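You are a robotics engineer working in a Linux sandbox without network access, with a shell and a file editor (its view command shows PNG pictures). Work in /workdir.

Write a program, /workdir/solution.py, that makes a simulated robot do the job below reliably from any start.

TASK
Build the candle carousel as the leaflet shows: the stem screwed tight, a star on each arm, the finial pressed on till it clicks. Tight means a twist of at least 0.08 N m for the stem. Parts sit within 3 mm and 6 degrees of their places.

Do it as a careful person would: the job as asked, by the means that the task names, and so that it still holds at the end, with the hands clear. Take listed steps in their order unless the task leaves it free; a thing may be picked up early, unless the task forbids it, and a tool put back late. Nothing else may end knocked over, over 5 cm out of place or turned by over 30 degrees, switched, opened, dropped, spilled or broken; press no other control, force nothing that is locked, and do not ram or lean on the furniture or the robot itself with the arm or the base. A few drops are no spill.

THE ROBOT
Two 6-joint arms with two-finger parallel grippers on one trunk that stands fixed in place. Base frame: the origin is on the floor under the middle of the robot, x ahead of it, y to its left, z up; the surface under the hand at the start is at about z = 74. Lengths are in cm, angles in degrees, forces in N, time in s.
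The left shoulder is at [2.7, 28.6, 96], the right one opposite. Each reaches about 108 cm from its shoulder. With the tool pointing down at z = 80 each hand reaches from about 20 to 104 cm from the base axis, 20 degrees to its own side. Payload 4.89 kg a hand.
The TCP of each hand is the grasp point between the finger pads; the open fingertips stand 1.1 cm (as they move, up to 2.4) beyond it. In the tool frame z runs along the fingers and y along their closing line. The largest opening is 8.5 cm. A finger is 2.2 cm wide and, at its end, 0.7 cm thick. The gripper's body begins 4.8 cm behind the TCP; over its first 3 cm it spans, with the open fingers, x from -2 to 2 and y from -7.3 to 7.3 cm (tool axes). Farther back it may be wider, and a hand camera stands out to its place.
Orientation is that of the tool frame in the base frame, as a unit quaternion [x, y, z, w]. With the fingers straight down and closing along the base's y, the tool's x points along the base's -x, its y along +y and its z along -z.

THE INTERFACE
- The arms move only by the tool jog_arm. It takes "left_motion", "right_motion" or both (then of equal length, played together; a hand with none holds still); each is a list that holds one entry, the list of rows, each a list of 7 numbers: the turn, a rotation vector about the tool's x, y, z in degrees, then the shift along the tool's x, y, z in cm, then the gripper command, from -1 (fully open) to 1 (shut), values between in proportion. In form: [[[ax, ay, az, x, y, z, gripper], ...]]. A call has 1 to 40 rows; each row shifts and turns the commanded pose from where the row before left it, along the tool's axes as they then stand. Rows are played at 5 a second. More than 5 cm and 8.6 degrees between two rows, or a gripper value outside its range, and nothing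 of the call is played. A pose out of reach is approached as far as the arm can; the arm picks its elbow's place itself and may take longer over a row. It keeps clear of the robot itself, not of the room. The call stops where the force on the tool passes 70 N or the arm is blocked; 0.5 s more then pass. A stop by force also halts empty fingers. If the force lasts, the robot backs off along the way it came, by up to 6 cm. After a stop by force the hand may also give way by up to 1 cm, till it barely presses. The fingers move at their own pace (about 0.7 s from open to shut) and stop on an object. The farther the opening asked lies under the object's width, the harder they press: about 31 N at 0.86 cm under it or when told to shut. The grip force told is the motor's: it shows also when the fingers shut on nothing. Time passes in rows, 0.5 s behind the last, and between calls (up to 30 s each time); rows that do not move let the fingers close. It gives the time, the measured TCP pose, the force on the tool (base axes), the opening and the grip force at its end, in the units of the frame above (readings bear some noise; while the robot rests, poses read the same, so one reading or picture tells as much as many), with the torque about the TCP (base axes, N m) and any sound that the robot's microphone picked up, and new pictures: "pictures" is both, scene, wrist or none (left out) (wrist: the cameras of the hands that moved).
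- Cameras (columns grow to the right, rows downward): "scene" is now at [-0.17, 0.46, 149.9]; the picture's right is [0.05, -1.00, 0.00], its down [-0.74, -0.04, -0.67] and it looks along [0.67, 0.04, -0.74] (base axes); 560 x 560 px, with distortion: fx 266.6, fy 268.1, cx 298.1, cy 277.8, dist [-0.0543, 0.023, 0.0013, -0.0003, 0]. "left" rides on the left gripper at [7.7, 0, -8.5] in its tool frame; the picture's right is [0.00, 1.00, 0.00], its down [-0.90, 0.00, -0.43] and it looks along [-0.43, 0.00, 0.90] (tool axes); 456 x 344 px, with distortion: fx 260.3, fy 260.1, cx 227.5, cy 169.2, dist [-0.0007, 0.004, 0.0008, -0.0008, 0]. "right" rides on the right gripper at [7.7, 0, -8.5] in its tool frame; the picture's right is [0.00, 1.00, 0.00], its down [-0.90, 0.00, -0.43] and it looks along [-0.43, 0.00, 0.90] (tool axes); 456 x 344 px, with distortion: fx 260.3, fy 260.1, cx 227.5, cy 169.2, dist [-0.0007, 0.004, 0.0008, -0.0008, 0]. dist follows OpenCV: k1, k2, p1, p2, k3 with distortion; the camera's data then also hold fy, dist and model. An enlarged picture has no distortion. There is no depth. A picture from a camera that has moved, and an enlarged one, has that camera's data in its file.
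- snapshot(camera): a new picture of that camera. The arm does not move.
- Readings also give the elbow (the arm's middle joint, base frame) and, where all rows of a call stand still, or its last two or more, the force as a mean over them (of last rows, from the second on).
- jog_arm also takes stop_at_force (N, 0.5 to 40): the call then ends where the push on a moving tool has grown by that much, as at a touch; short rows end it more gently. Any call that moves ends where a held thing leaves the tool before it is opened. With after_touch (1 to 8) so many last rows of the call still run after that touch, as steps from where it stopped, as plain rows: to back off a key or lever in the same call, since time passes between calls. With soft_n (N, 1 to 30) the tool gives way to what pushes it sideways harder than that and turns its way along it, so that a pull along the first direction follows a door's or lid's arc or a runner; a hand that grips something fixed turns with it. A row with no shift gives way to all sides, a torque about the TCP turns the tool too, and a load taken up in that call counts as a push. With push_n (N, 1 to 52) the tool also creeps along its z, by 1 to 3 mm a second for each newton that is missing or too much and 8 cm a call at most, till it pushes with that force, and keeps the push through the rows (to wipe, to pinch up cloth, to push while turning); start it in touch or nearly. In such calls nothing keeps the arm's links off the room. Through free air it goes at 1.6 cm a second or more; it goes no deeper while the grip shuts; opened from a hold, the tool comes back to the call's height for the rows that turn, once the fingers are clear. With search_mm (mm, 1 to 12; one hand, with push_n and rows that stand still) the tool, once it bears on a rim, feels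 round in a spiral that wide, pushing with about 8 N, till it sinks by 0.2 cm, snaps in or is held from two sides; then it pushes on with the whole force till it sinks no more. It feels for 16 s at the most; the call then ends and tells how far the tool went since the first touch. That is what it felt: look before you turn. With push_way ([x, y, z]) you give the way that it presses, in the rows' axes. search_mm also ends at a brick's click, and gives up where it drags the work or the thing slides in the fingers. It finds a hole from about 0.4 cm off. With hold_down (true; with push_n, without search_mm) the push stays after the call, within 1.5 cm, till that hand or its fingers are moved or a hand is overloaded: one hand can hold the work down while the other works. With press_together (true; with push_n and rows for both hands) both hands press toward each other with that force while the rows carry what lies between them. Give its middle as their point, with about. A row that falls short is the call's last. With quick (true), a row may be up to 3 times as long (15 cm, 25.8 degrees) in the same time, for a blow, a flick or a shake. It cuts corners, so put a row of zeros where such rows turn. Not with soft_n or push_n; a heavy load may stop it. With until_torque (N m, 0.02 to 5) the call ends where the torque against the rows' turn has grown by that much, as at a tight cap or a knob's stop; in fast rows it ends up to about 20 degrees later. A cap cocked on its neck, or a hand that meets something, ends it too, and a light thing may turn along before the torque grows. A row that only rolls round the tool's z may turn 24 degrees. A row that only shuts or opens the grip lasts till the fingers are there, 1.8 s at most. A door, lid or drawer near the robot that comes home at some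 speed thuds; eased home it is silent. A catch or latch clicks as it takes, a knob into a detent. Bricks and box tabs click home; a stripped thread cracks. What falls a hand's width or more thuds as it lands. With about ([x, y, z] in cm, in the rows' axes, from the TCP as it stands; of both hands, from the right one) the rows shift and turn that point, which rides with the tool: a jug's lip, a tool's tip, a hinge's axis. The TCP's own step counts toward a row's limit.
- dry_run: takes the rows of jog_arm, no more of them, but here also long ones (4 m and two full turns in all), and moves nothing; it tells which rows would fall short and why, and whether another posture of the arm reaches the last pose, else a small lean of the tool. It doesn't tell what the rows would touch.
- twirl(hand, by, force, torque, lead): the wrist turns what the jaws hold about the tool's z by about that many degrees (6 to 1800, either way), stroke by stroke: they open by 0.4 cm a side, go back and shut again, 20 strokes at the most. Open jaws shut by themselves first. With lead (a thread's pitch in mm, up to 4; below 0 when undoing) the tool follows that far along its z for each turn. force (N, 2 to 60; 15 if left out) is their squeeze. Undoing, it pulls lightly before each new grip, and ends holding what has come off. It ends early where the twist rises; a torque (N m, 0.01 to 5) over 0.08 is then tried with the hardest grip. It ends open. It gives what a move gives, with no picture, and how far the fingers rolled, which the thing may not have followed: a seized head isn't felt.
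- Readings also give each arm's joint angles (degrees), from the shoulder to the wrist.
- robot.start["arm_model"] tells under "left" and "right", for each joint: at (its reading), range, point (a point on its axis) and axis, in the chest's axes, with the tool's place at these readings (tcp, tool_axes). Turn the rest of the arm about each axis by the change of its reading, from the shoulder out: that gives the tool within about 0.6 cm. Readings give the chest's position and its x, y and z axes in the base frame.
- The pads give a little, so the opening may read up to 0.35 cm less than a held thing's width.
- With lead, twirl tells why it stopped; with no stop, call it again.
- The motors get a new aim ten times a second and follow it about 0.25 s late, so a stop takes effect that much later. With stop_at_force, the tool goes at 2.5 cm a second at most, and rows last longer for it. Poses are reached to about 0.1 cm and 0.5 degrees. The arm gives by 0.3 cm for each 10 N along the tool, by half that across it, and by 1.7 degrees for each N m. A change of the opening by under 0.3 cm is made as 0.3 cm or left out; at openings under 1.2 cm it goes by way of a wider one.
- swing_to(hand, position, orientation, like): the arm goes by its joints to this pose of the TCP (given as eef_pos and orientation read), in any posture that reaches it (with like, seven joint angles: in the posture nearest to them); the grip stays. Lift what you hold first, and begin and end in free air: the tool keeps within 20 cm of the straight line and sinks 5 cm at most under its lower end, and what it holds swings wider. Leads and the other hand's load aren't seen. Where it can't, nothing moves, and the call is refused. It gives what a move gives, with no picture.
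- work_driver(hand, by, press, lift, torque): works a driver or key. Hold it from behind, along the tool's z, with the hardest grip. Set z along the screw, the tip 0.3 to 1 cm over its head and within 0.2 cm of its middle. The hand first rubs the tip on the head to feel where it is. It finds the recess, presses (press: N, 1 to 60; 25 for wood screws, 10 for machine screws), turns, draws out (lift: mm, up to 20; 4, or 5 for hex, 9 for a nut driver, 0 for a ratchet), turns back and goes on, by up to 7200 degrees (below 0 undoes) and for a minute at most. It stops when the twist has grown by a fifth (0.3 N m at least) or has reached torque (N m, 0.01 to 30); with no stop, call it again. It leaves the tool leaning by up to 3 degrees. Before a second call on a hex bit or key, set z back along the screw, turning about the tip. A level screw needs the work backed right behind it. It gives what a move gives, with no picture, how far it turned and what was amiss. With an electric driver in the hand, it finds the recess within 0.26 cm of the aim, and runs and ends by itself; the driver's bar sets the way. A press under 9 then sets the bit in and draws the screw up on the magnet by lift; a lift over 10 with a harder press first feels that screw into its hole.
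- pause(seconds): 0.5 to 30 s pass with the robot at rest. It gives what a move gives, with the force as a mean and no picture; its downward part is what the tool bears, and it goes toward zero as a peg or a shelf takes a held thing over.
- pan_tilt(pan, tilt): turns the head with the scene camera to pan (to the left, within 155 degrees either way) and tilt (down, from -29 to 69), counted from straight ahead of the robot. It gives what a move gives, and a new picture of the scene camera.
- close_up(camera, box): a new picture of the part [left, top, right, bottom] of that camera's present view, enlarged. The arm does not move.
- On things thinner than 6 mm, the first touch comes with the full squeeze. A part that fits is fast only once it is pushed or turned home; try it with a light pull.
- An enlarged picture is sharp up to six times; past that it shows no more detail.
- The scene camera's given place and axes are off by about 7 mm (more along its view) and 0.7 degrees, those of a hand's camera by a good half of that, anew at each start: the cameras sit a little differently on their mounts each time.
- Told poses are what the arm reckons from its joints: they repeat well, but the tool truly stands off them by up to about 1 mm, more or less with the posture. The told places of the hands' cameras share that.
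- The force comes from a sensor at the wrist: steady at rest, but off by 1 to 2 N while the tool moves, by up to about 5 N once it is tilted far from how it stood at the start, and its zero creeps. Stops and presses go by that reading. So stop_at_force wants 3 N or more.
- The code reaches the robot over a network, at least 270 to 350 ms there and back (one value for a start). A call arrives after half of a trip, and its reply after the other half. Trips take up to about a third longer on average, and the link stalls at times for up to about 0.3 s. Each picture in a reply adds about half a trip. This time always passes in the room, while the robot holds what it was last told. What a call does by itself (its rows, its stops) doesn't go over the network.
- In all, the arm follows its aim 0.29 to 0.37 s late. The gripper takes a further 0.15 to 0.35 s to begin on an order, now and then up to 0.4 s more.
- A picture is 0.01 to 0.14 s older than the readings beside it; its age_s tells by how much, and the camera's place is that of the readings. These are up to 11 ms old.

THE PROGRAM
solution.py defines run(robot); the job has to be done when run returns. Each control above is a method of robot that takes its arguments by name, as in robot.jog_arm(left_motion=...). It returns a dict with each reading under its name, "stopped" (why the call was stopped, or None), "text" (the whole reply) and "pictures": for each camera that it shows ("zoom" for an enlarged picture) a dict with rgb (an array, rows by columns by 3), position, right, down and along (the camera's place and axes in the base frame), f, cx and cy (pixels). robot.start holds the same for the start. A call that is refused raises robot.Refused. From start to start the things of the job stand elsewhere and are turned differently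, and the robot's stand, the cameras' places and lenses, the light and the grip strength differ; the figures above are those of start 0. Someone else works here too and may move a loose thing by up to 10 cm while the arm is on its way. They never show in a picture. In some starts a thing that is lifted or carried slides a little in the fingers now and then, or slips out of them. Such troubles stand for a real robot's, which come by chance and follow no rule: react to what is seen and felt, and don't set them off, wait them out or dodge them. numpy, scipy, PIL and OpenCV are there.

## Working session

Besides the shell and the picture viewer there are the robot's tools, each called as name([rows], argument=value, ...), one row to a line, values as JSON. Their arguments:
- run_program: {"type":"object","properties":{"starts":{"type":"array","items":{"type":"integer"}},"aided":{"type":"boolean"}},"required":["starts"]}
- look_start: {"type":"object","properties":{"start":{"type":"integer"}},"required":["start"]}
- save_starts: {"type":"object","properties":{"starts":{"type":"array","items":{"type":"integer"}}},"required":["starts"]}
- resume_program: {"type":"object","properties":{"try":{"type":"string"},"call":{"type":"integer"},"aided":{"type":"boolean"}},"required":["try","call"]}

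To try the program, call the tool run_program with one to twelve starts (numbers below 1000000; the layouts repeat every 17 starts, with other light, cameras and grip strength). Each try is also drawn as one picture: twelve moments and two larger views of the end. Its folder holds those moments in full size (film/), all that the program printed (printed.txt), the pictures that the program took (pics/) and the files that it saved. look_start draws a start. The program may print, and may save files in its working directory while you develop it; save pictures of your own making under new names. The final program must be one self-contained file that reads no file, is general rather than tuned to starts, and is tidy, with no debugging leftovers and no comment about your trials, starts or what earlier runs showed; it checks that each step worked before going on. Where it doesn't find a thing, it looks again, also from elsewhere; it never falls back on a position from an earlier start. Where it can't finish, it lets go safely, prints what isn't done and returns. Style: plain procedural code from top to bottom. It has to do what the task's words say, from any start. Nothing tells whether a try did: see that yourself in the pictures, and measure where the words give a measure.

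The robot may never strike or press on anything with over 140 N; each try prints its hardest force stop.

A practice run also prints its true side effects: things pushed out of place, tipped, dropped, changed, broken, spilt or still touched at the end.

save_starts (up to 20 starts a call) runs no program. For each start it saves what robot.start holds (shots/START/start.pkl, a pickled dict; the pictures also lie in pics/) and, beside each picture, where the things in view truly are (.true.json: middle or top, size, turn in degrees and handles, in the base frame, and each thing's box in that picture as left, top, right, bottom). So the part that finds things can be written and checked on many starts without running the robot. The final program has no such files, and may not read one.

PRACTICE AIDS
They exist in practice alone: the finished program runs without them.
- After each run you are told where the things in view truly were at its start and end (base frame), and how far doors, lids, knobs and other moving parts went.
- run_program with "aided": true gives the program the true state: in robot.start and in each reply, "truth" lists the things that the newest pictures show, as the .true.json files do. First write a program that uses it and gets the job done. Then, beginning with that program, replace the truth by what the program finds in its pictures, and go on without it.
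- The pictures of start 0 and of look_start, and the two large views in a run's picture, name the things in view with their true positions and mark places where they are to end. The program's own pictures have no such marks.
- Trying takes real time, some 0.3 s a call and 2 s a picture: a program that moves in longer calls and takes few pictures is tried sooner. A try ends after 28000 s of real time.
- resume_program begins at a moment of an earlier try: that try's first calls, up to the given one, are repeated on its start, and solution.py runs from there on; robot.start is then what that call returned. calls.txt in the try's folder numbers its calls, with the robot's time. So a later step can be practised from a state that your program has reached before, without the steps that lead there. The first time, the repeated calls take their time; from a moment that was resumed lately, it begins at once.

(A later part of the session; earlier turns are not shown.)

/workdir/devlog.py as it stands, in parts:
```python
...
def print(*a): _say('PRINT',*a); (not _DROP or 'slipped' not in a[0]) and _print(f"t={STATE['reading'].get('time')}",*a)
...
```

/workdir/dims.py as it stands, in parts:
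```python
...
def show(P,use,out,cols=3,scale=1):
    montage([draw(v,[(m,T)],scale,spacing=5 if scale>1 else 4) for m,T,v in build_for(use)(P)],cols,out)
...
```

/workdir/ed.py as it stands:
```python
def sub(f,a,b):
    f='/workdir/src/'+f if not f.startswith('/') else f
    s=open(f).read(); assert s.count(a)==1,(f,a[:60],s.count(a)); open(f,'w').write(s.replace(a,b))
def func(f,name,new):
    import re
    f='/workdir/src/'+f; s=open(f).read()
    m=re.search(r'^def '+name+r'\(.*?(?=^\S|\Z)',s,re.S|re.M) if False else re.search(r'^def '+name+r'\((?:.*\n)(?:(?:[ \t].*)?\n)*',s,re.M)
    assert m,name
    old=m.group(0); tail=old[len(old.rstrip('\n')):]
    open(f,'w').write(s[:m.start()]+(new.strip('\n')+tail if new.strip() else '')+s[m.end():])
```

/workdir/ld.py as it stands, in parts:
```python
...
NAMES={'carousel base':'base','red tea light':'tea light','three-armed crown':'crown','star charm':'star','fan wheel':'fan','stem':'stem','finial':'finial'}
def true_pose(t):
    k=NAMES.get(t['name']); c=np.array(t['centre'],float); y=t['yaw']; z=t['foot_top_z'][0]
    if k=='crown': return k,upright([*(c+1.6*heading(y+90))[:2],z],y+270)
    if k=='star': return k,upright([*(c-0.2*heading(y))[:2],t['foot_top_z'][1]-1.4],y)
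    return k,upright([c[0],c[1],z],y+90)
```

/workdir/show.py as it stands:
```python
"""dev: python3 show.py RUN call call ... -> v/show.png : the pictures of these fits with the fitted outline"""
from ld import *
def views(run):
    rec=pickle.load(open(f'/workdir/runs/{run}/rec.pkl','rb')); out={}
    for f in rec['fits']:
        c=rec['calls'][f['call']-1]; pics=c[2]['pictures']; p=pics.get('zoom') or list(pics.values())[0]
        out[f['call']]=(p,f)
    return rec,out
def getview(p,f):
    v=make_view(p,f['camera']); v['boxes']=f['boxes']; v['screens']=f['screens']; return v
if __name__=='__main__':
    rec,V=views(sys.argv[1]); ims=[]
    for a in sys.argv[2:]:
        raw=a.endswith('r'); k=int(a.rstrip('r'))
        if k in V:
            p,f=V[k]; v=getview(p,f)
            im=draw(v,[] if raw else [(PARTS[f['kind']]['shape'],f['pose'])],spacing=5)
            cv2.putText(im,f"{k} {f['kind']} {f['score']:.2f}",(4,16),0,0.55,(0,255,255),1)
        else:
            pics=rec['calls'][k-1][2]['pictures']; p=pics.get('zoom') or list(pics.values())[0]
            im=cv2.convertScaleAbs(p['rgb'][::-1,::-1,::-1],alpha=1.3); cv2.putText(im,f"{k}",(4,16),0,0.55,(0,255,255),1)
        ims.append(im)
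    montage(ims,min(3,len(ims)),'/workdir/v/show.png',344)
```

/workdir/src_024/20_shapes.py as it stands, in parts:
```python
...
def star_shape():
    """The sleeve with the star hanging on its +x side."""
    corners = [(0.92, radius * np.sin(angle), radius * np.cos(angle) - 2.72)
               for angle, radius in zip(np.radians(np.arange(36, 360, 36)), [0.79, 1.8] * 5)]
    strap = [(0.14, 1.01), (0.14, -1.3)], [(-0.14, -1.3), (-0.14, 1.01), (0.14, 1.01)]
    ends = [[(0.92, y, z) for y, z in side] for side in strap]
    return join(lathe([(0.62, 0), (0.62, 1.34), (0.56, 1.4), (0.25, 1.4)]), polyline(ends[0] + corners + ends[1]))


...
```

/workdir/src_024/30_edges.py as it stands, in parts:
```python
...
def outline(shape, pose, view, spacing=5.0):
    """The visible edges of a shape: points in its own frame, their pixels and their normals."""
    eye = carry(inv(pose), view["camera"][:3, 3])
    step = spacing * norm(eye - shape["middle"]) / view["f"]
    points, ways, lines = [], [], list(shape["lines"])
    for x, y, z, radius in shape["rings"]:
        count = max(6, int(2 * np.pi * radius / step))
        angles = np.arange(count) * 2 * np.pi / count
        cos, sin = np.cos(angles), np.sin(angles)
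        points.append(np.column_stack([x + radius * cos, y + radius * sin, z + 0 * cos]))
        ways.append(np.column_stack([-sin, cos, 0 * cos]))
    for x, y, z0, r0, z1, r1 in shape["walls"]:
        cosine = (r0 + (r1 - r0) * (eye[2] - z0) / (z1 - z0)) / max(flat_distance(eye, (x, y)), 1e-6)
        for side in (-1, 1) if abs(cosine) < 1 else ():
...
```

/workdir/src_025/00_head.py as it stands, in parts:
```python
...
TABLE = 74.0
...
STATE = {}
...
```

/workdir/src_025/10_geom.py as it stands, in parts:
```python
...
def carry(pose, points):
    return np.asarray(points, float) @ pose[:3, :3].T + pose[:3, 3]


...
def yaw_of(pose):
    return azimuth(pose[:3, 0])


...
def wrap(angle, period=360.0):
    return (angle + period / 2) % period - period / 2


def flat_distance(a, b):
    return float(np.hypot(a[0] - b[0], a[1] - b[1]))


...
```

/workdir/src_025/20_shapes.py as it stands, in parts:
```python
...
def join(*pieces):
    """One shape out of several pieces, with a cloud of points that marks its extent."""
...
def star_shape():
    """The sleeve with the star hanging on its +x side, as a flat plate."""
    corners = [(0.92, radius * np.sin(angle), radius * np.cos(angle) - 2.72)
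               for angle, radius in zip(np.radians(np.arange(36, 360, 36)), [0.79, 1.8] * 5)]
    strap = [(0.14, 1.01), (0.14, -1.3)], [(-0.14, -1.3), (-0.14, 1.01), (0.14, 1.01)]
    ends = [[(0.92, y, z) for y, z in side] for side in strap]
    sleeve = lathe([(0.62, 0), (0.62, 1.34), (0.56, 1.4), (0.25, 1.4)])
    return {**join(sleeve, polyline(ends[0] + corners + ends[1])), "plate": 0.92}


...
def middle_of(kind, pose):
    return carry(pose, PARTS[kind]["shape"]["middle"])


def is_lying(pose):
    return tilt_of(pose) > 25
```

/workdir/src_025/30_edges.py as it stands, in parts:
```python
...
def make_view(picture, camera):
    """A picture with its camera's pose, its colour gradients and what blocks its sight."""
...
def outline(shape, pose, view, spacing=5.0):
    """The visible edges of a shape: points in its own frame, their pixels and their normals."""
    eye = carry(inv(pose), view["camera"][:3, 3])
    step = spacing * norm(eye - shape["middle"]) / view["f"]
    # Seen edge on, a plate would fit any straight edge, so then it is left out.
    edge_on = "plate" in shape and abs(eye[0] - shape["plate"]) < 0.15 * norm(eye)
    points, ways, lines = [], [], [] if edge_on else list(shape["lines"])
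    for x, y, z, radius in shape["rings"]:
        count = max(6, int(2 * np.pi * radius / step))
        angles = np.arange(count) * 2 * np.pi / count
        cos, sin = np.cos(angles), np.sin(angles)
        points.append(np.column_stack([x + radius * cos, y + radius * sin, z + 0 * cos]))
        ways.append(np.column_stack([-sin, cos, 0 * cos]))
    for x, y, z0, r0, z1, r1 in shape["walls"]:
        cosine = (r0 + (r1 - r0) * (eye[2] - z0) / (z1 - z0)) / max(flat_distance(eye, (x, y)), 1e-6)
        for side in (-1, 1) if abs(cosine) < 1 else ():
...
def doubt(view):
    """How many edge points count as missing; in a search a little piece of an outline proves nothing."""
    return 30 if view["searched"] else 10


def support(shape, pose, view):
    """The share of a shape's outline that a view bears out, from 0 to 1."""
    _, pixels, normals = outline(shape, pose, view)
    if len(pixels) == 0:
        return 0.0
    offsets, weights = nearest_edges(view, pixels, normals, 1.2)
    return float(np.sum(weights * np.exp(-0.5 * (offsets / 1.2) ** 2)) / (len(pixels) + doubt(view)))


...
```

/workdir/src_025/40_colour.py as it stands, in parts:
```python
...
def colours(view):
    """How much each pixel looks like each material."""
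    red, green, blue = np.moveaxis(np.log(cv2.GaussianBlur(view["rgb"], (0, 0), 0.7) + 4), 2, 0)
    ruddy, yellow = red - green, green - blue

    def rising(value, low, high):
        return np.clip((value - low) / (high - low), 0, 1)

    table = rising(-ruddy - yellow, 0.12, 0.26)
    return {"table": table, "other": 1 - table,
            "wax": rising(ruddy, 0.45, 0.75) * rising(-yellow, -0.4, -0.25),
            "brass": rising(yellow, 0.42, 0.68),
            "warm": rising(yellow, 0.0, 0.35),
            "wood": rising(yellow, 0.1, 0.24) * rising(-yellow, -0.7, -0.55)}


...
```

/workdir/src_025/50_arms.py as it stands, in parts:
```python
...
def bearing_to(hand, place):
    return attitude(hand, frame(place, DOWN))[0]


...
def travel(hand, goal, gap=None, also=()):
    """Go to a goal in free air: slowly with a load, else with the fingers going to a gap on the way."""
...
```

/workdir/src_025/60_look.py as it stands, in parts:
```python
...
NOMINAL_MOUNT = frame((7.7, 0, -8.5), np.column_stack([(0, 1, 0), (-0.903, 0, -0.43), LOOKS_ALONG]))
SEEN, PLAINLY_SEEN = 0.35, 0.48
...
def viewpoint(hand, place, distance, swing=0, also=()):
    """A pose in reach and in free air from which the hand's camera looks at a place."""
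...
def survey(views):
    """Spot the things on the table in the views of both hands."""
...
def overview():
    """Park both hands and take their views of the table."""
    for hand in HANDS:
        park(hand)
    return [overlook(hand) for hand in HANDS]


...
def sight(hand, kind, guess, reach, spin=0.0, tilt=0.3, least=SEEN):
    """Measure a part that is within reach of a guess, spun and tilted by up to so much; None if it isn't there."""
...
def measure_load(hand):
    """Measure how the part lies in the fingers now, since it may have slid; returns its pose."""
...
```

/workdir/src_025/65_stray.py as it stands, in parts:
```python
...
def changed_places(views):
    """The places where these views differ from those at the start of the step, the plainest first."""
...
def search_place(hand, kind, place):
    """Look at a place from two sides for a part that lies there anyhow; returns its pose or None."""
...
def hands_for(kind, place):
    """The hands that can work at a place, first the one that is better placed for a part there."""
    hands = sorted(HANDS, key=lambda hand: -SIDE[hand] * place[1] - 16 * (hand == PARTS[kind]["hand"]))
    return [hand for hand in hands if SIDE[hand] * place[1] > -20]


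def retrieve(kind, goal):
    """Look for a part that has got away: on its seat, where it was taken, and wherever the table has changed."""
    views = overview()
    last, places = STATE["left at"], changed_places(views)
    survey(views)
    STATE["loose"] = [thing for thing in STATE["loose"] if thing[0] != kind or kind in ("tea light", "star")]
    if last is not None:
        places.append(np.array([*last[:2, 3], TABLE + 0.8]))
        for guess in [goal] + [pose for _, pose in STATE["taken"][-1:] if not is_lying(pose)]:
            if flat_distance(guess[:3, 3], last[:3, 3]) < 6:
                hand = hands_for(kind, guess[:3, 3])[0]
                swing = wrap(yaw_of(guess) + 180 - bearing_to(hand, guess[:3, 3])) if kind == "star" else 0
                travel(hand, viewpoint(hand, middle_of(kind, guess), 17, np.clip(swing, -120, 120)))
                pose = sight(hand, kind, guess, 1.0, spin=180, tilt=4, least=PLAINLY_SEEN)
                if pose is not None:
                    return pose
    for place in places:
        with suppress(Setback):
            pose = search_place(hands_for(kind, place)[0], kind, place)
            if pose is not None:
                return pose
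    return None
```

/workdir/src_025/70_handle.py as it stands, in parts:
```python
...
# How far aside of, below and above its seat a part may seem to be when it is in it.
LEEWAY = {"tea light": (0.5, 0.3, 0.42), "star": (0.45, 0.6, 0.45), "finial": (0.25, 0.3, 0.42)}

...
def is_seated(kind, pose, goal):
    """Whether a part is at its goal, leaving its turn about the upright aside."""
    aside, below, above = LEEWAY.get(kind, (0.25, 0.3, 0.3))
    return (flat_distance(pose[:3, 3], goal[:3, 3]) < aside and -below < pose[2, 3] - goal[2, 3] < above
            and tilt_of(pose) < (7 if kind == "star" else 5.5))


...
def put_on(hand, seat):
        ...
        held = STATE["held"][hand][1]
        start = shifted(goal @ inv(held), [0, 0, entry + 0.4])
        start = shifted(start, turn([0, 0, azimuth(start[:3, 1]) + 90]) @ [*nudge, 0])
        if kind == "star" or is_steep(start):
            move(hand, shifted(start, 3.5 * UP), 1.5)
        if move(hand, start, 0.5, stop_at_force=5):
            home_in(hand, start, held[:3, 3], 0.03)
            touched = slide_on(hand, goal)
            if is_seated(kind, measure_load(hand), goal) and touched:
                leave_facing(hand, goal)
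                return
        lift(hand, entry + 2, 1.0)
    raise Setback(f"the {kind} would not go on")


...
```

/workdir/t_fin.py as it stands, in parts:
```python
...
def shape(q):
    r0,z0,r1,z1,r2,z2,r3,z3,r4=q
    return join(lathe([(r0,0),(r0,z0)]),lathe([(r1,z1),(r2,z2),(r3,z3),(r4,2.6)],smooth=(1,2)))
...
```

```bash
cd /workdir && cat > t_wb.py <<'E'
"""dev: survey of the first overview of every start against the truth, with added casts"""
from ld import *
from multiprocessing import Pool
P=pickle.load(open('park.pkl','rb'))
def one(a):
    s,cast=a; i,*pair=P[s]['pairs'][0]; views=[]; tr={}; rng=np.random.default_rng(s+100*int(cast*100))
    for h,p,T,truth in pair:
        g=np.exp(rng.uniform(-cast,cast,3)+rng.uniform(-2*cast,2*cast))
        v=make_view({**p,'rgb':np.clip(np.round(p['rgb']*g),0,255)},T@NOMINAL_MOUNT); views.append({**v,'colours':colours(v),'charts':{}})
        for t in truth:
            if t['name'] in NAMES: tr[tuple(np.round(t['centre'],0))]=true_pose(t)
    STATE.update(built=[],base=None,loose=[]); STATE['peg board']=[]; survey(views); out=[]
    for k,T in tr.values():
        d=min([flat_distance(T[:3,3],q[:3,3]) for n,q in STATE['loose'] if n==k],default=99)
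        if d>1.4: out.append(f'{k} {d:.1f}')
    return s,cast,len(tr),out,bool(STATE['peg board'])
if __name__=='__main__':
    cv2.setNumThreads(1); n=0
    for s,cast,m,out,pb in Pool(2).imap(one,[(s,c) for c in map(float,sys.argv[1:]) for s in sorted(P)]):
        n+=m
        if out or not pb: print(s,cast,m,out,pb)
    print('things',n)
E
echo BEFORE; time python3 t_wb.py 0; python3 - <<'E'
from ed import *
sub('40_colour.py','''    ruddy, yellow = red - green, green - blue
''','''    # The colour cast of the camera is taken out by the blue table, which fills the near half of the view.
    ruddy, yellow = (tint - np.median(tint[:len(tint) // 2]) + of_table
                     for tint, of_table in ((red - green, -0.18), (green - blue, -0.24)))
''')
E
echo AFTER; python3 t_wb.py 0 0.12
```

```text
BEFORE
15 0.0 11 ['base 1.7'] True
16 0.0 11 ['finial 1.4'] True
53 0.0 11 ['base 2.3', 'fan 1.4', 'stem 1.4'] True
58 0.0 11 ['tea light 99.0', 'tea light 99.0', 'tea light 99.0', 'crown 99.0', 'star 34.9', 'star 41.9', 'star 48.9', 'stem 11.8', 'finial 24.8'] True
62 0.0 11 ['star 1.6', 'star 1.5', 'star 1.6', 'finial 1.4'] True
things 638
AFTER
15 0.0 11 ['base 1.7'] True
53 0.0 11 ['base 2.3', 'fan 1.4', 'stem 1.4'] True
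62 0.0 11 ['star 1.6', 'star 1.5', 'star 1.6', 'finial 1.4'] True
15 0.12 11 ['base 1.7'] True
53 0.12 11 ['base 2.3', 'fan 1.4', 'stem 1.4'] True
62 0.12 11 ['star 1.6', 'star 1.5', 'star 1.6', 'finial 1.4'] True
things 1276
real	0m20.962s
user	0m39.116s
sys	0m1.075s
```

```bash
cd /workdir && python3 - <<'E'
from ed import *
sub('30_edges.py','''    # Seen edge on, a plate would fit any straight edge, so then it is left out.
    edge_on = "plate" in shape and abs(eye[0] - shape["plate"]) < 0.15 * norm(eye)
    points, ways, lines = [], [], [] if edge_on else list(shape["lines"])
''','''    points, ways, lines = [], [], list(shape["lines"])
''')
sub('30_edges.py','''    return float(np.sum(weights * np.exp(-0.5 * (offsets / 1.2) ** 2)) / (len(pixels) + doubt(view)))
''','''    share = float(np.sum(weights * np.exp(-0.5 * (offsets / 1.2) ** 2)) / (len(pixels) + doubt(view)))
    eye = carry(inv(pose), view["camera"][:3, 3])
    if "sleeve" in shape and abs(eye[0]) < 0.3 * norm(eye):
        # Seen edge on, a star fits any straight edge, so its sleeve has to show as well.
        return min(share, 1.3 * support(shape["sleeve"], pose, view))
    return share
''')
sub('20_shapes.py','''"plate": 0.92}''','''"sleeve": join(sleeve)}''')
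sub('20_shapes.py','''side, as a flat plate."""''','''side."""''')
E
(timeout 1500 python3 t_star.py 024 021 019 026_start5[57] 026_start59 > o_star.txt &) ; sed -i 's/glob.glob(f.runs\/{pat}_start\*.)/glob.glob(f"runs\/{pat}*")/' t_star.py; pkill -f t_star.py; (timeout 1500 python3 t_star.py 024 021 019 026_start55 026_start57 026_start59 > o_star.txt &) ; n=$(grep -n "FORCED DROP finial" runs/026_start59/log.txt | cut -d: -f1); tail -n +$n runs/026_start59/log.txt | sed 's/ d (.*s$//; s/stopped in row \([0-9]*\).*/stop \1/; s/|[0-9.]*\] */] /' | cut -c1-110 | grep -v "recognise\|home_in\|sight base" | head -100
```

```text
[432] FORCED DROP finial travel 5 (81.96 -34.19 78.49) yaw 174.2 tilt 165.2
[433] set_fingers 2.5 -> 2.48 F(-0.3 -0.3 -0.6)
[434] PRINT Setback: the finial slipped out of the fingers.
[439] changed_places (84.0 -37.2)
[439] survey sta(95.5 -36.8) sta(97.2 -30.0) sta(98.9 -23.2) bas(71.2 -2.0) fin(84.0 -37.2)
[445] search_place finial 0.54 (84.11 -38.44 74.58) yaw 157.2 tilt 88.8
[445] search_place finial 0.57 (83.98 -38.47 74.81) yaw 160.4 tilt 89.9
[445] search_place (84.09 -38.41 74.64) yaw 158.0 tilt 89.0 right
[445] is_seated finial False d (12.72 -36.46 -15.34) tilt 89.0 dyaw 159.9
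[445] choose_grasp finial att (4 15 -31 63) lean 55
[445] choose_hand right
[448] sight finial 0.52 (84.10 -38.44 74.73) yaw 158.5 tilt 89.0
[449] set_fingers 0.0 -> 1.45 F(-0.5 0.8 2.4)
[457] measure_load finial 0.43 (71.37 -2.03 95.60) yaw 43.3 tilt 1.1
[457] measure_load finial 0.41 (71.31 -2.06 95.61) yaw 43.3 tilt 1.1
[464] jog_arm r (69.57 -2.78 93.12) F (0.0 0.4 -0.2) gap 1.45 stop 7
[465] measure_load finial 0.45 (71.23 -2.03 90.55) yaw 42.8 tilt 0.3
[465] measure_load finial 0.46 (71.22 -2.04 90.55) yaw 42.8 tilt 0.3
[465] is_seated finial False d (-0.12 -0.02 0.64) tilt 0.3 dyaw -0.3
[471] measure_load finial 0.42 (71.48 -2.06 95.58) yaw 42.7 tilt 0.0
[471] measure_load finial 0.42 (71.44 -2.09 95.58) yaw 42.7 tilt 0.0
[478] jog_arm r (69.77 -2.63 93.28) F (0.4 0.9 0.1) gap 1.45 stop 7
[479] measure_load finial 0.47 (71.41 -1.86 90.71) yaw 43.2 tilt 0.2
[479] measure_load finial 0.47 (71.41 -1.86 90.71) yaw 43.2 tilt 0.2
[479] is_seated finial False d (0.05 0.15 0.80) tilt 0.2 dyaw 0.2
[485] measure_load finial 0.41 (71.40 -1.97 95.59) yaw 42.8 tilt 0.1
[485] measure_load finial 0.41 (71.35 -1.99 95.59) yaw 42.8 tilt 0.1
[492] jog_arm r (69.61 -2.83 93.12) F (0.7 0.8 -0.1) gap 1.45 stop 7
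[493] measure_load finial 0.45 (71.25 -2.06 90.55) yaw 43.3 tilt 0.1
[493] measure_load finial 0.45 (71.25 -2.06 90.55) yaw 43.3 tilt 0.1
[493] is_seated finial False d (-0.10 -0.07 0.63) tilt 0.1 dyaw 0.3
[499] measure_load finial 0.41 (71.45 -2.02 95.59) yaw 42.8 tilt 0.3
[499] measure_load finial 0.41 (71.40 -2.04 95.59) yaw 42.8 tilt 0.3
[506] jog_arm r (69.82 -2.85 93.29) F (1.2 0.7 0.6) gap 1.45 stop 6
[507] measure_load finial 0.47 (71.71 -1.98 90.72) yaw 42.9 tilt 1.0
[507] measure_load finial 0.46 (71.48 -2.09 90.73) yaw 42.9 tilt 0.3
[507] is_seated finial False d (0.08 -0.10 0.82) tilt 0.3 dyaw -0.1
[513] measure_load finial 0.44 (71.54 -1.86 95.60) yaw 42.9 tilt 3.2
[513] measure_load finial 0.42 (71.38 -1.97 95.63) yaw 42.8 tilt 0.3
[520] jog_arm r (69.64 -2.63 93.29) F (0.8 0.7 0.8) gap 1.45 stop 7
[521] measure_load finial 0.46 (71.28 -1.87 90.72) yaw 43.3 tilt 0.2
[521] measure_load finial 0.46 (71.28 -1.87 90.72) yaw 43.3 tilt 0.3
[521] is_seated finial False d (-0.10 0.13 0.80) tilt 0.3 dyaw 0.4
[527] measure_load finial 0.41 (71.45 -2.01 95.66) yaw 42.7 tilt 0.2
[527] measure_load finial 0.41 (71.40 -2.04 95.66) yaw 42.7 tilt 0.2
[530] jog_arm r (69.64 -2.79 93.18) F (-0.5 0.3 -0.3) gap 1.45 stop 7
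[531] measure_load finial 0.46 (71.27 -2.04 90.61) yaw 42.7 tilt 0.2
[531] measure_load finial 0.46 (71.28 -2.04 90.61) yaw 42.7 tilt 0.2
[531] is_seated finial False d (-0.10 -0.02 0.72) tilt 0.2 dyaw -0.2
[537] measure_load finial 0.41 (71.43 -2.04 95.67) yaw 42.9 tilt 0.2
[537] measure_load finial 0.41 (71.39 -2.07 95.67) yaw 42.9 tilt 0.1
[544] jog_arm r (70.00 -2.67 93.31) F (0.2 0.2 0.7) gap 1.45 stop 7
[545] measure_load finial 0.45 (71.66 -1.90 90.75) yaw 43.3 tilt 0.4
[545] measure_load finial 0.45 (71.65 -1.91 90.75) yaw 43.3 tilt 0.4
[545] is_seated finial False d (0.25 0.08 0.85) tilt 0.4 dyaw 0.3
[551] measure_load finial 0.43 (71.64 -1.87 95.61) yaw 42.7 tilt 0.7
[551] measure_load finial 0.42 (71.36 -2.02 95.62) yaw 42.7 tilt 0.3
[554] jog_arm r (69.56 -2.86 92.61) F (0.8 0.4 1.2) gap 1.45 stop 14
[555] measure_load finial 0.47 (71.20 -2.08 90.04) yaw 43.2 tilt 0.3
[555] measure_load finial 0.47 (71.19 -2.09 90.04) yaw 43.2 tilt 0.2
[555] is_seated finial True d (-0.20 -0.10 0.12) tilt 0.2 dyaw 0.3
[556] set_fingers 2.5 -> 2.41 F(0.6 0.5 0.1)
[559] sight finial 0.61 (71.14 -2.09 90.28) yaw -2.1 tilt 0.4
[559] is_seated finial False d (-0.25 -0.11 0.36) tilt 0.4 dyaw 0.0
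[559] PRINT Setback: the finial does not sit in its place.
[564] changed_places (101.2 16.8) (102.8 -3.6)
[564] survey sta(95.5 -36.8) sta(97.2 -30.0) sta(98.9 -23.2) bas(71.2 -2.0) fin(93.2 17.6)
[566] sight finial 0.59 (71.15 -2.06 90.25) yaw -2.1 tilt 0.5
[566] is_seated finial False d (-0.24 -0.08 0.33) tilt 0.5 dyaw 0.0
[566] choose_grasp finial none
[566] choose_grasp finial none
[566] choose_hand None
[566] PRINT Setback: no grip on the finial is in reach.
[566] choose_grasp finial none
[566] choose_grasp finial none
[569] survey sta(95.5 -36.8) sta(97.2 -30.0) sta(98.9 -23.2) bas(71.6 -2.0) fin(93.6 18.8)
[569] choose_grasp finial none
[569] choose_grasp finial none
[572] survey sta(95.5 -36.4) sta(97.2 -29.6) sta(98.9 -22.8) bas(71.2 -2.4) fin(98.8 30.0)
[572] choose_grasp finial none
[575] survey sta(95.5 -36.8) sta(97.2 -30.0) sta(98.9 -23.2) bas(71.2 -2.4) fin(94.8 21.6)
[575] choose_grasp finial none
[578] survey sta(95.5 -36.4) sta(97.2 -29.6) sta(98.9 -22.8) bas(71.2 -2.4)
[583] changed_places 
[583] survey sta(95.5 -36.4) sta(97.2 -29.6) sta(98.9 -22.8) bas(71.6 -2.0) fin(93.2 18.4)
[583] PRINT Setback: the finial was not found.
[586] survey sta(95.5 -36.8) sta(97.2 -30.0) sta(98.9 -23.2) bas(71.2 -2.4) fin(93.6 18.8)
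[586] choose_grasp finial none
[586] choose_grasp finial none
[589] survey sta(95.5 -36.8) sta(97.2 -30.0) sta(98.9 -23.2) bas(71.2 -2.0) fin(98.8 30.0)
[589] choose_grasp finial none
[592] survey sta(95.5 -36.8) sta(97.2 -30.0) sta(98.9 -23.2) bas(71.2 -2.4) fin(95.6 22.8)
[592] choose_grasp finial none
[595] survey sta(95.5 -36.4) sta(97.2 -29.6) sta(98.9 -22.8) bas(71.2 -2.4)
[600] changed_places (86.0 -41.2) (82.4 -44.0) (100.4 -66.0) (101.6 -44.8) (80.8 -36.4)
[600] survey sta(95.5 -36.8) sta(97.2 -30.0) sta(98.9 -23.2) bas(71.2 -2.4) fin(93.2 18.0)
[602] search_place None right
[604] search_place None right
[610] search_place finial 0.03 (99.16 -66.23 83.49) yaw 66.6 tilt 104.6
[610] search_place finial 0.00 (99.37 -66.23 83.69) yaw 66.6 tilt 104.6
```

```bash
cd /workdir && cat > t_lee.py <<'E'
import re,glob,numpy as np,collections
np.set_printoptions(precision=2,suppress=True,linewidth=170)
D=collections.defaultdict(list)
for f in sorted(glob.glob('runs/0[12]*/log.txt')):
    if f[5:8]<'018': continue
    L=open(f).read().split('\n')
    for i,l in enumerate(L):
        m=re.search(r'is_seated (tea light|\w+) (\w+) d \((\S+) (\S+) (\S+)\) tilt (\S+)',l)
        if m:
            d=np.array(m.groups()[2:],float)
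            if np.hypot(*d[:2])<1 and abs(d[2])<1.0: D[m.group(1),'held' if 'measure_load' in L[i-1] else 'free'].append((m.group(2)=='True',np.hypot(*d[:2]),*d,f[5:-8]))
for k,v in sorted(D.items()):
    a=np.array([x[:6] for x in v],float); t=a[a[:,0]>0]
    print(k,len(t),'aside',np.percentile(t[:,1],[50,95,100]),'z',np.percentile(t[:,4],[0,5,50,95,100]),'tilt',np.percentile(t[:,5],[95,100]))
    F=[x for x in v if not x[0]]
    if k[1]=='free' or k[0]!='finial': print('    refused',[(round(float(x[1]),2),float(x[4]),float(x[5]),x[6]) for x in F][:14])
    else: print('    refused z',sorted(float(x[4]) for x in F))
E
python3 t_lee.py
```

```text
('crown', 'free') 90 aside [0.04 0.07 0.1 ] z [-0.08 -0.06 -0.01  0.05  0.07] tilt [0.5 3.5]
    refused []
('crown', 'held') 69 aside [0.04 0.09 0.17] z [-0.1  -0.06 -0.02  0.04  0.2 ] tilt [1.12 2.7 ]
    refused [(0.0, 0.9, 0.4, '019_start32')]
('fan', 'free') 64 aside [0.04 0.13 0.14] z [-0.09 -0.05  0.01  0.07  0.1 ] tilt [0.3 1.4]
    refused []
('fan', 'held') 55 aside [0.05 0.1  0.13] z [-0.06 -0.04  0.01  0.06  0.07] tilt [0.53 1.2 ]
    refused []
('finial', 'free') 56 aside [0.11 0.2  0.21] z [-0.03  0.1   0.23  0.33  0.39] tilt [0.7 1. ]
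    refused [(0.14, 0.33, 0.1, '020_start2'), (0.16, 0.34, 0.2, '020_start2'), (0.12, 0.32, 0.3, '020_start2'), (0.09, 0.32, 0.7, '020_start3'), (0.27, 0.36, 0.4, '026_start59'), (0.25, 0.33, 0.5, '026_start59')]
('finial', 'held') 58 aside [0.06 0.16 0.22] z [-0.14 -0.06  0.04  0.12  0.13] tilt [1.24 2.9 ]
    refused z [0.25, 0.34, 0.35, 0.36, 0.38, 0.38, 0.44, 0.48, 0.48, 0.49, 0.49, 0.49, 0.5, 0.5, 0.53, 0.53, 0.54, 0.56, 0.57, 0.63, 0.63, 0.63, 0.63, 0.63, 0.64, 0.64, 0.64, 0.64, 0.66, 0.67, 0.67, 0.69, 0.72, 0.77, 0.79, 0.8, 0.8, 0.82, 0.85]
('star', 'free') 320 aside [0.05 0.16 0.31] z [-0.24 -0.14  0.08  0.18  0.27] tilt [4.1 4.9]
    refused []
('star', 'held') 187 aside [0.05 0.09 0.16] z [-0.56 -0.34 -0.2  -0.08  0.06] tilt [1.9 4.8]
    refused [(0.04, 0.97, 0.2, '018_start0'), (0.07, 0.84, 0.6, '018_start10'), (0.06, 0.99, 0.5, '018_start10'), (0.14, 0.97, 0.3, '020_start4')]
('stem', 'free') 174 aside [0.05 0.09 0.12] z [-0.09 -0.01  0.11  0.17  0.2 ] tilt [0.3 0.4]
    refused []
('stem', 'held') 88 aside [0.05 0.11 0.22] z [-0.13 -0.12 -0.04  0.08  0.29] tilt [0.8 1.2]
    refused [(0.05, 0.65, 0.4, '020_start4'), (0.23, 0.6, 1.7, '022_start8'), (0.19, 0.64, 0.2, '022_start8'), (0.14, 0.73, 0.6, '024_start39'), (0.17, 0.73, 0.3, '024_start39'), (0.16, 0.71, 0.2, '024_start39'), (0.03, 0.8, 0.1, '026_start56'), (0.11, 0.8, 0.1, '026_start56'), (0.11, 0.81, 0.2, '026_start56'), (0.04, 0.82, 0.3, '026_start56'), (0.13, 0.78, 0.5, '026_start56'), (0.04, 0.77, 0.3, '026_start56'), (0.26, -0.01, 0.8, '026_start56'), (0.29, 0.79, 0.5, '026_start56')]
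('tea light', 'free') 506 aside [0.06 0.18 0.39] z [-0.08  0.    0.07  0.12  0.18] tilt [0.4 0.8]
    refused [(0.72, 0.55, 16.7, '018_start4'), (0.28, 0.03, 0.2, '022_start1'), (0.25, 0.01, 0.3, '022_start1'), (0.28, 0.03, 0.3, '022_start1'), (0.25, 0.03, 0.3, '022_start1'), (0.25, 0.04, 0.3, '022_start1'), (0.28, 0.01, 0.3, '022_start1'), (0.39, 0.04, 0.3, '022_start8'), (0.4, 0.05, 0.4, '022_start8'), (0.61, 0.01, 0.2, '023_start10')]
('tea light', 'held') 279 aside [0.05 0.1  0.16] z [0.02 0.04 0.08 0.18 0.25] tilt [0.6 1.1]
    refused [(0.1, 0.29, 0.7, '018_start2'), (0.07, 0.41, 0.4, '018_start2'), (0.16, 0.59, 0.5, '018_start2'), (0.28, 0.65, 0.1, '018_start4'), (0.05, 0.3, 0.2, '018_start5'), (0.07, 0.27, 0.5, '018_start5'), (0.17, 0.27, 0.1, '018_start5'), (0.11, 0.27, 0.1, '018_start5'), (0.09, 0.6, 0.2, '018_start5'), (0.25, 0.69, 0.8, '018_start5'), (0.27, 0.7, 1.0, '018_start5'), (0.05, 0.31, 0.2, '018_start5'), (0.05, 0.31, 0.3, '018_start5'), (0.11, 0.3, 0.6, '018_start5')]
```

```bash
cd /workdir && python3 - <<'E'
from ed import *
sub('70_handle.py','"finial": (0.25, 0.3, 0.42)}','"finial": (0.45, 0.3, 0.6)}')
sub('70_handle.py','LEEWAY.get(kind, (0.25, 0.3, 0.3))','LEEWAY.get(kind, (0.3, 0.3, 0.3))')
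sub('70_handle.py','''            if is_seated(kind, measure_load(hand), goal) and touched:
''','''            pose = measure_load(hand)
            if touched and is_seated(kind, pose, goal) and pose[2, 3] < goal[2, 3] + 0.42:
''')
func('65_stray.py','retrieve','''
def retrieve(kind, goal):
    """Look for a part that has got away: on its seat, where it was taken, and wherever the table has changed."""
    views = overview()
    last, places, guesses = STATE["left at"], changed_places(views), [goal]
    survey(views)
    STATE["loose"] = [thing for thing in STATE["loose"] if thing[0] != kind or kind in ("tea light", "star")]
    if last is not None:
        places.append(np.array([*last[:2, 3], TABLE + 0.8]))
        guesses += [pose for _, pose in STATE["taken"][-1:] if not is_lying(pose)]
        guesses = [guess for guess in guesses if flat_distance(guess[:3, 3], last[:3, 3]) < 6]
    for guess in guesses:
        hand = hands_for(kind, guess[:3, 3])[0]
        swing = wrap(yaw_of(guess) + 180 - bearing_to(hand, guess[:3, 3])) if kind == "star" else 0
        travel(hand, viewpoint(hand, middle_of(kind, guess), 17, np.clip(swing, -120, 120)))
        pose = sight(hand, kind, guess, 1.0, spin=180, tilt=4, least=PLAINLY_SEEN)
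        if pose is not None:
            return pose
    for place in places:
        with suppress(Setback):
            pose = search_place(hands_for(kind, place)[0], kind, place)
            if pose is not None:
                return pose
    return None
''')
E
for s in 62 56; do echo == $s; n=$(grep -n "FORCED DROP star" runs/026_start$s/log.txt | cut -d: -f1); tail -n +$n runs/026_start$s/log.txt | sed 's/ d (.*s$//; s/stopped in row \([0-9]*\).*/stop \1/; s/|[0-9.]*\] */] /' | cut -c1-110 | grep -v "recognise\|home_in\|sight base\|search_place star\|survey\|sight crown\|measure_load\|is_seated\|choose_hand\|changed_pl\|search_place None" | uniq | head -75; done
```

```text
== 62
[269] FORCED DROP star travel 4 (84.41 -25.66 85.78) yaw 179.8 tilt 164.7
[270] set_fingers 2.2 -> 2.21 F(0.2 -0.6 -0.2)
[271] PRINT Setback: the star slipped out of the fingers.
[282] search_place (89.62 -34.28 74.58) yaw 162.0 tilt 86.6 right
[282] choose_grasp star none
[282] any_grip none
[282] lay_out (89.62 -34.28 74.58) yaw 162.0 tilt 86.6
[282] choose_grasp star none
[282] PRINT Setback: no grip on the star is in reach.
[282] choose_grasp star att (-6 -15 -0 -2) lean 15
[284] sight star 0.11 (93.04 -38.38 80.27) yaw -167.0 tilt 0.0
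[284] choose_grasp star att (-2 -15 1 4) lean 15
[286] sight star 0.11 (92.74 -31.49 80.30) yaw 162.9 tilt 0.0
[286] choose_grasp star att (3 -15 -0 -1) lean 15
[288] sight star 0.53 (93.53 -24.38 80.32) yaw -178.2 tilt 0.1
[288] choose_grasp star att (4 -15 -3 -12) lean 15
[291] sight star 0.56 (93.60 -24.42 80.24) yaw -178.3 tilt 0.2
[292] set_fingers 0.0 -> 1.2 F(0.0 -0.2 -0.1)
[304] jog_arm r (65.53 -5.50 88.55) F (0.7 0.0 0.5) gap 1.2 stop 20
[306] set_fingers 2.2 -> 2.21 F(0.3 0.0 -0.5)
[309] sight star 0.63 (65.75 -5.38 85.92) yaw -147.6 tilt 3.4
[309] choose_grasp star none
[312] choose_grasp star att (-6 -15 -0 -2) lean 15
[314] sight star 0.11 (93.00 -38.25 80.31) yaw 166.6 tilt 0.0
[314] choose_grasp star att (-2 -15 1 4) lean 15
[316] sight star 0.11 (92.77 -31.50 80.28) yaw 167.3 tilt 0.0
[316] choose_grasp star att (3 -15 -0 -1) lean 15
[318] sight star 0.13 (92.50 -24.53 80.27) yaw 166.8 tilt 0.0
[321] choose_grasp star att (-6 -15 -0 -2) lean 15
[323] sight star 0.10 (92.98 -38.34 80.29) yaw 162.9 tilt 0.0
[323] choose_grasp star att (-2 -15 1 4) lean 15
[325] sight star 0.11 (92.74 -31.52 80.28) yaw 166.4 tilt 0.0
[325] choose_grasp star att (3 -15 -0 -1) lean 15
[327] sight star 0.12 (92.53 -24.50 80.26) yaw 165.5 tilt 0.0
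[330] choose_grasp star att (-6 -15 -0 -2) lean 15
[332] sight star 0.11 (92.96 -38.32 80.29) yaw -170.4 tilt 0.0
[332] choose_grasp star att (-2 -15 1 4) lean 15
[334] sight star 0.11 (92.76 -31.38 80.30) yaw 167.7 tilt 0.0
[334] choose_grasp star att (3 -15 -0 -1) lean 15
[336] sight star 0.13 (92.54 -24.50 80.25) yaw 165.4 tilt 0.0
[339] choose_grasp star att (-6 -15 -0 -2) lean 15
[341] sight star 0.10 (92.97 -38.33 80.29) yaw 162.3 tilt 0.0
[341] choose_grasp star att (-2 -15 1 4) lean 15
[343] sight star 0.10 (92.74 -31.47 80.29) yaw 166.5 tilt 0.0
[343] choose_grasp star att (3 -15 -0 -1) lean 15
[345] sight star 0.12 (92.53 -24.48 80.26) yaw 169.0 tilt 0.0
[356] search_place (89.62 -34.28 74.54) yaw 162.2 tilt 86.7 right
[356] choose_grasp star none
[356] any_grip none
[356] lay_out (89.62 -34.28 74.54) yaw 162.2 tilt 86.7
[356] choose_grasp star none
[356] PRINT Setback: no grip on the star is in reach.
[356] choose_grasp star att (-6 -15 -0 -2) lean 15
[358] sight star 0.11 (93.05 -38.39 80.27) yaw -166.9 tilt 0.0
[358] choose_grasp star att (-2 -15 1 4) lean 15
[360] sight star 0.11 (92.78 -31.40 80.30) yaw 168.2 tilt 0.0
[360] choose_grasp star att (3 -15 -0 -1) lean 15
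[362] sight star 0.12 (92.51 -24.49 80.29) yaw 163.8 tilt 0.0
[362] choose_grasp star none
[365] choose_grasp star att (-6 -15 -0 -2) lean 15
[367] sight star 0.10 (92.96 -38.32 80.28) yaw 163.1 tilt 0.0
[367] choose_grasp star att (-2 -15 1 4) lean 15
[369] sight star 0.11 (92.75 -31.47 80.30) yaw 166.8 tilt 0.0
[369] choose_grasp star att (3 -15 -0 -1) lean 15
[371] sight star 0.12 (92.47 -24.50 80.28) yaw 167.2 tilt 0.0
[374] choose_grasp star att (-6 -15 -0 -2) lean 15
[376] sight star 0.09 (92.97 -38.32 80.29) yaw -161.7 tilt 0.0
[376] choose_grasp star att (-2 -15 1 4) lean 15
[378] sight star 0.10 (92.83 -31.39 80.28) yaw 166.9 tilt 0.0
[378] choose_grasp star att (3 -15 -0 -1) lean 15
[380] sight star 0.12 (92.52 -24.52 80.26) yaw 168.2 tilt 0.0
[383] choose_grasp star att (-6 -15 -0 -2) lean 15
[385] sight star 0.11 (92.99 -38.26 80.27) yaw -165.3 tilt 0.0
[385] choose_grasp star att (-2 -15 1 4) lean 15
[387] sight star 0.11 (92.77 -31.47 80.29) yaw 167.2 tilt 0.0
== 56
[349] FORCED DROP star travel 22 (83.96 -25.42 85.70) yaw 169.1 tilt 172.6
[350] set_fingers 2.2 -> 2.19 F(0.4 -0.7 -0.4)
[351] PRINT Setback: the star slipped out of the fingers.
[362] search_place (86.38 -29.07 74.59) yaw 131.9 tilt 71.3 right
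[362] choose_grasp star none
[362] any_grip star att (-10 -32 34 42) w 5.6 at (2.18 1.50 -0.83)
[362] choose_grasp star att (-0 11 12 -47) lean 55
[365] sight star 0.40 (86.37 -28.99 74.57) yaw 131.4 tilt 71.3
[369] jog_arm r (84.28 -28.99 76.63) F (-0.2 -0.6 -2.2) gap 0.0 stop 1
[369] set_fingers 0.0 -> 0.0 F(-0.2 -0.6 -2.2)
[370] set_fingers 7.1 -> 7.08 F(0.3 -0.8 -2.1)
[371] PRINT Setback: the star was not where the fingers came down.
[382] search_place (87.49 -30.60 74.62) yaw 152.9 tilt 82.4 right
[382] choose_grasp star none
[382] any_grip star att (4 -43 -14 -15) w 5.6 at (2.79 0.24 -1.17)
[382] choose_grasp star att (-6 -5 27 79) lean -55
[385] sight star 0.60 (87.59 -30.59 74.60) yaw 153.7 tilt 82.6
[386] set_fingers 0.0 -> 0.0 F(-0.8 -0.2 2.5)
[387] set_fingers 7.1 -> 7.11 F(0.2 -0.2 -0.5)
[388] PRINT Setback: the star was not where the fingers came down.
[417] choose_grasp star att (-6 -15 -1 -2) lean 15
[419] sight star 0.11 (91.94 -37.40 80.28) yaw -167.1 tilt 0.0
[419] choose_grasp star att (-2 -15 1 4) lean 15
[421] sight star 0.55 (92.56 -30.35 80.30) yaw -177.8 tilt 0.1
[421] choose_grasp star att (-3 -14 6 24) lean 15
[424] sight star 0.60 (92.59 -30.38 80.29) yaw -177.8 tilt 0.1
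[425] set_fingers 0.0 -> 1.17 F(0.3 -0.1 0.5)
[439] jog_arm r (74.28 5.87 88.49) F (0.5 0.3 2.7) gap 1.17 stop 19
[441] set_fingers 2.2 -> 2.16 F(0.4 0.4 1.8)
[444] sight star 0.71 (74.25 5.55 85.77) yaw 66.0 tilt 3.5
[444] choose_grasp star att (3 -15 -0 -1) lean 15
[446] sight star 0.56 (92.34 -23.46 80.30) yaw -177.0 tilt 0.1
[446] choose_grasp star att (3 -15 3 10) lean 15
[449] sight star 0.59 (92.37 -23.43 80.28) yaw -176.9 tilt 0.1
[450] set_fingers 0.0 -> 1.2 F(1.1 0.4 0.2)
[458] jog_arm r (64.97 -1.15 88.58) F (0.9 -0.3 1.4) gap 1.2 stop 18
[460] set_fingers 2.2 -> 2.19 F(0.6 -0.2 0.5)
[463] sight star 0.71 (65.28 -1.09 85.89) yaw -174.8 tilt 3.4
[466] choose_grasp star att (-6 -15 -1 -2) lean 15
[468] sight star 0.12 (91.81 -37.37 80.27) yaw -165.1 tilt 0.0
[468] choose_grasp star att (-2 -15 1 4) lean 15
[470] sight star 0.12 (91.63 -30.42 80.27) yaw 163.1 tilt 0.0
[470] choose_grasp star att (3 -15 -0 -1) lean 15
[472] sight star 0.13 (91.35 -23.48 80.30) yaw 166.5 tilt 0.0
[475] choose_grasp star att (-6 -15 -1 -2) lean 15
[477] sight star 0.10 (91.91 -37.32 80.24) yaw -165.7 tilt 0.0
[477] choose_grasp star att (-1 -15 1 3) lean 15
[479] sight star 0.12 (91.73 -30.38 80.27) yaw 166.6 tilt 0.0
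[479] choose_grasp star att (4 -15 -0 -2) lean 15
[481] sight star 0.12 (91.41 -23.43 80.28) yaw 163.9 tilt 0.0
[484] choose_grasp star att (-6 -15 -1 -2) lean 15
[486] sight star 0.13 (91.83 -37.35 80.26) yaw -167.7 tilt 0.0
[486] choose_grasp star att (-1 -15 1 3) lean 15
[488] sight star 0.12 (91.57 -30.41 80.30) yaw 166.7 tilt 0.0
[488] choose_grasp star att (4 -15 -0 -2) lean 15
[490] sight star 0.13 (91.42 -23.38 80.27) yaw 162.7 tilt 0.0
[493] choose_grasp star att (-6 -15 -1 -2) lean 15
[495] sight star 0.12 (91.99 -37.28 80.29) yaw 163.3 tilt 0.0
[495] choose_grasp star att (-2 -15 1 4) lean 15
[497] sight star 0.11 (91.62 -30.45 80.31) yaw 162.8 tilt 0.0
[497] choose_grasp star att (3 -15 -0 -1) lean 15
[499] sight star 0.12 (91.38 -23.45 80.30) yaw 166.7 tilt 0.0
[518] search_place (88.18 -31.56 74.62) yaw 159.7 tilt 84.9 right
[518] choose_grasp star none
[518] any_grip star att (3 -44 -11 -12) w 5.6 at (2.65 0.24 -1.26)
[518] choose_grasp star att (-7 -4 30 83) lean -55
[521] sight star 0.60 (88.26 -31.54 74.63) yaw 160.8 tilt 85.2
[522] set_fingers 0.0 -> 2.07 F(0.4 0.3 4.7)
[523] set_fingers 7.1 -> 7.08 F(0.4 -0.3 -0.6)
[524] PRINT Setback: the star was not where the fingers came down.
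[537] search_place (88.43 -34.00 74.91) yaw 9.9 tilt 100.1 right
[537] choose_grasp star none
[537] any_grip star att (-5 -15 2 7) w 5.6 at (0.74 -1.82 -1.68)
[537] choose_grasp star none
[537] choose_grasp star att (15 40 -22 24) lean 55
```

```bash
cd /workdir && python3 show.py 026_start62 278r 280r 282r && cp v/show.png v/a.png && python3 show.py 026_start56 358 365 378 385 521 537 && python3 -c "
import cv2,numpy as np
a,b=cv2.imread('v/a.png'),cv2.imread('v/show.png'); cv2.imwrite('v/show.png',np.vstack([a,b]))"; cat o_star.txt | awk '$5>0.35 || $13<3'
```

```text
41
024_start35 247 n3 s 0.38 a 0.00 b 0.00 err 18.8 near 99.0 low 75.9
024_start35 279 n3 s 0.49 a 0.00 b 0.00 err 4.5 near 99.0 low 81.1
024_start35 296 n3 s 0.40 a 0.17 b 0.32 err 15.7 near 99.0 low 76.5
024_start35 302 n3 s 0.66 a 0.00 b 0.00 err 3.4 near 99.0 low 80.7
024_start37 212 n3 s 0.36 a 0.00 b 0.00 err 31.6 near 99.0 low 84.4
```

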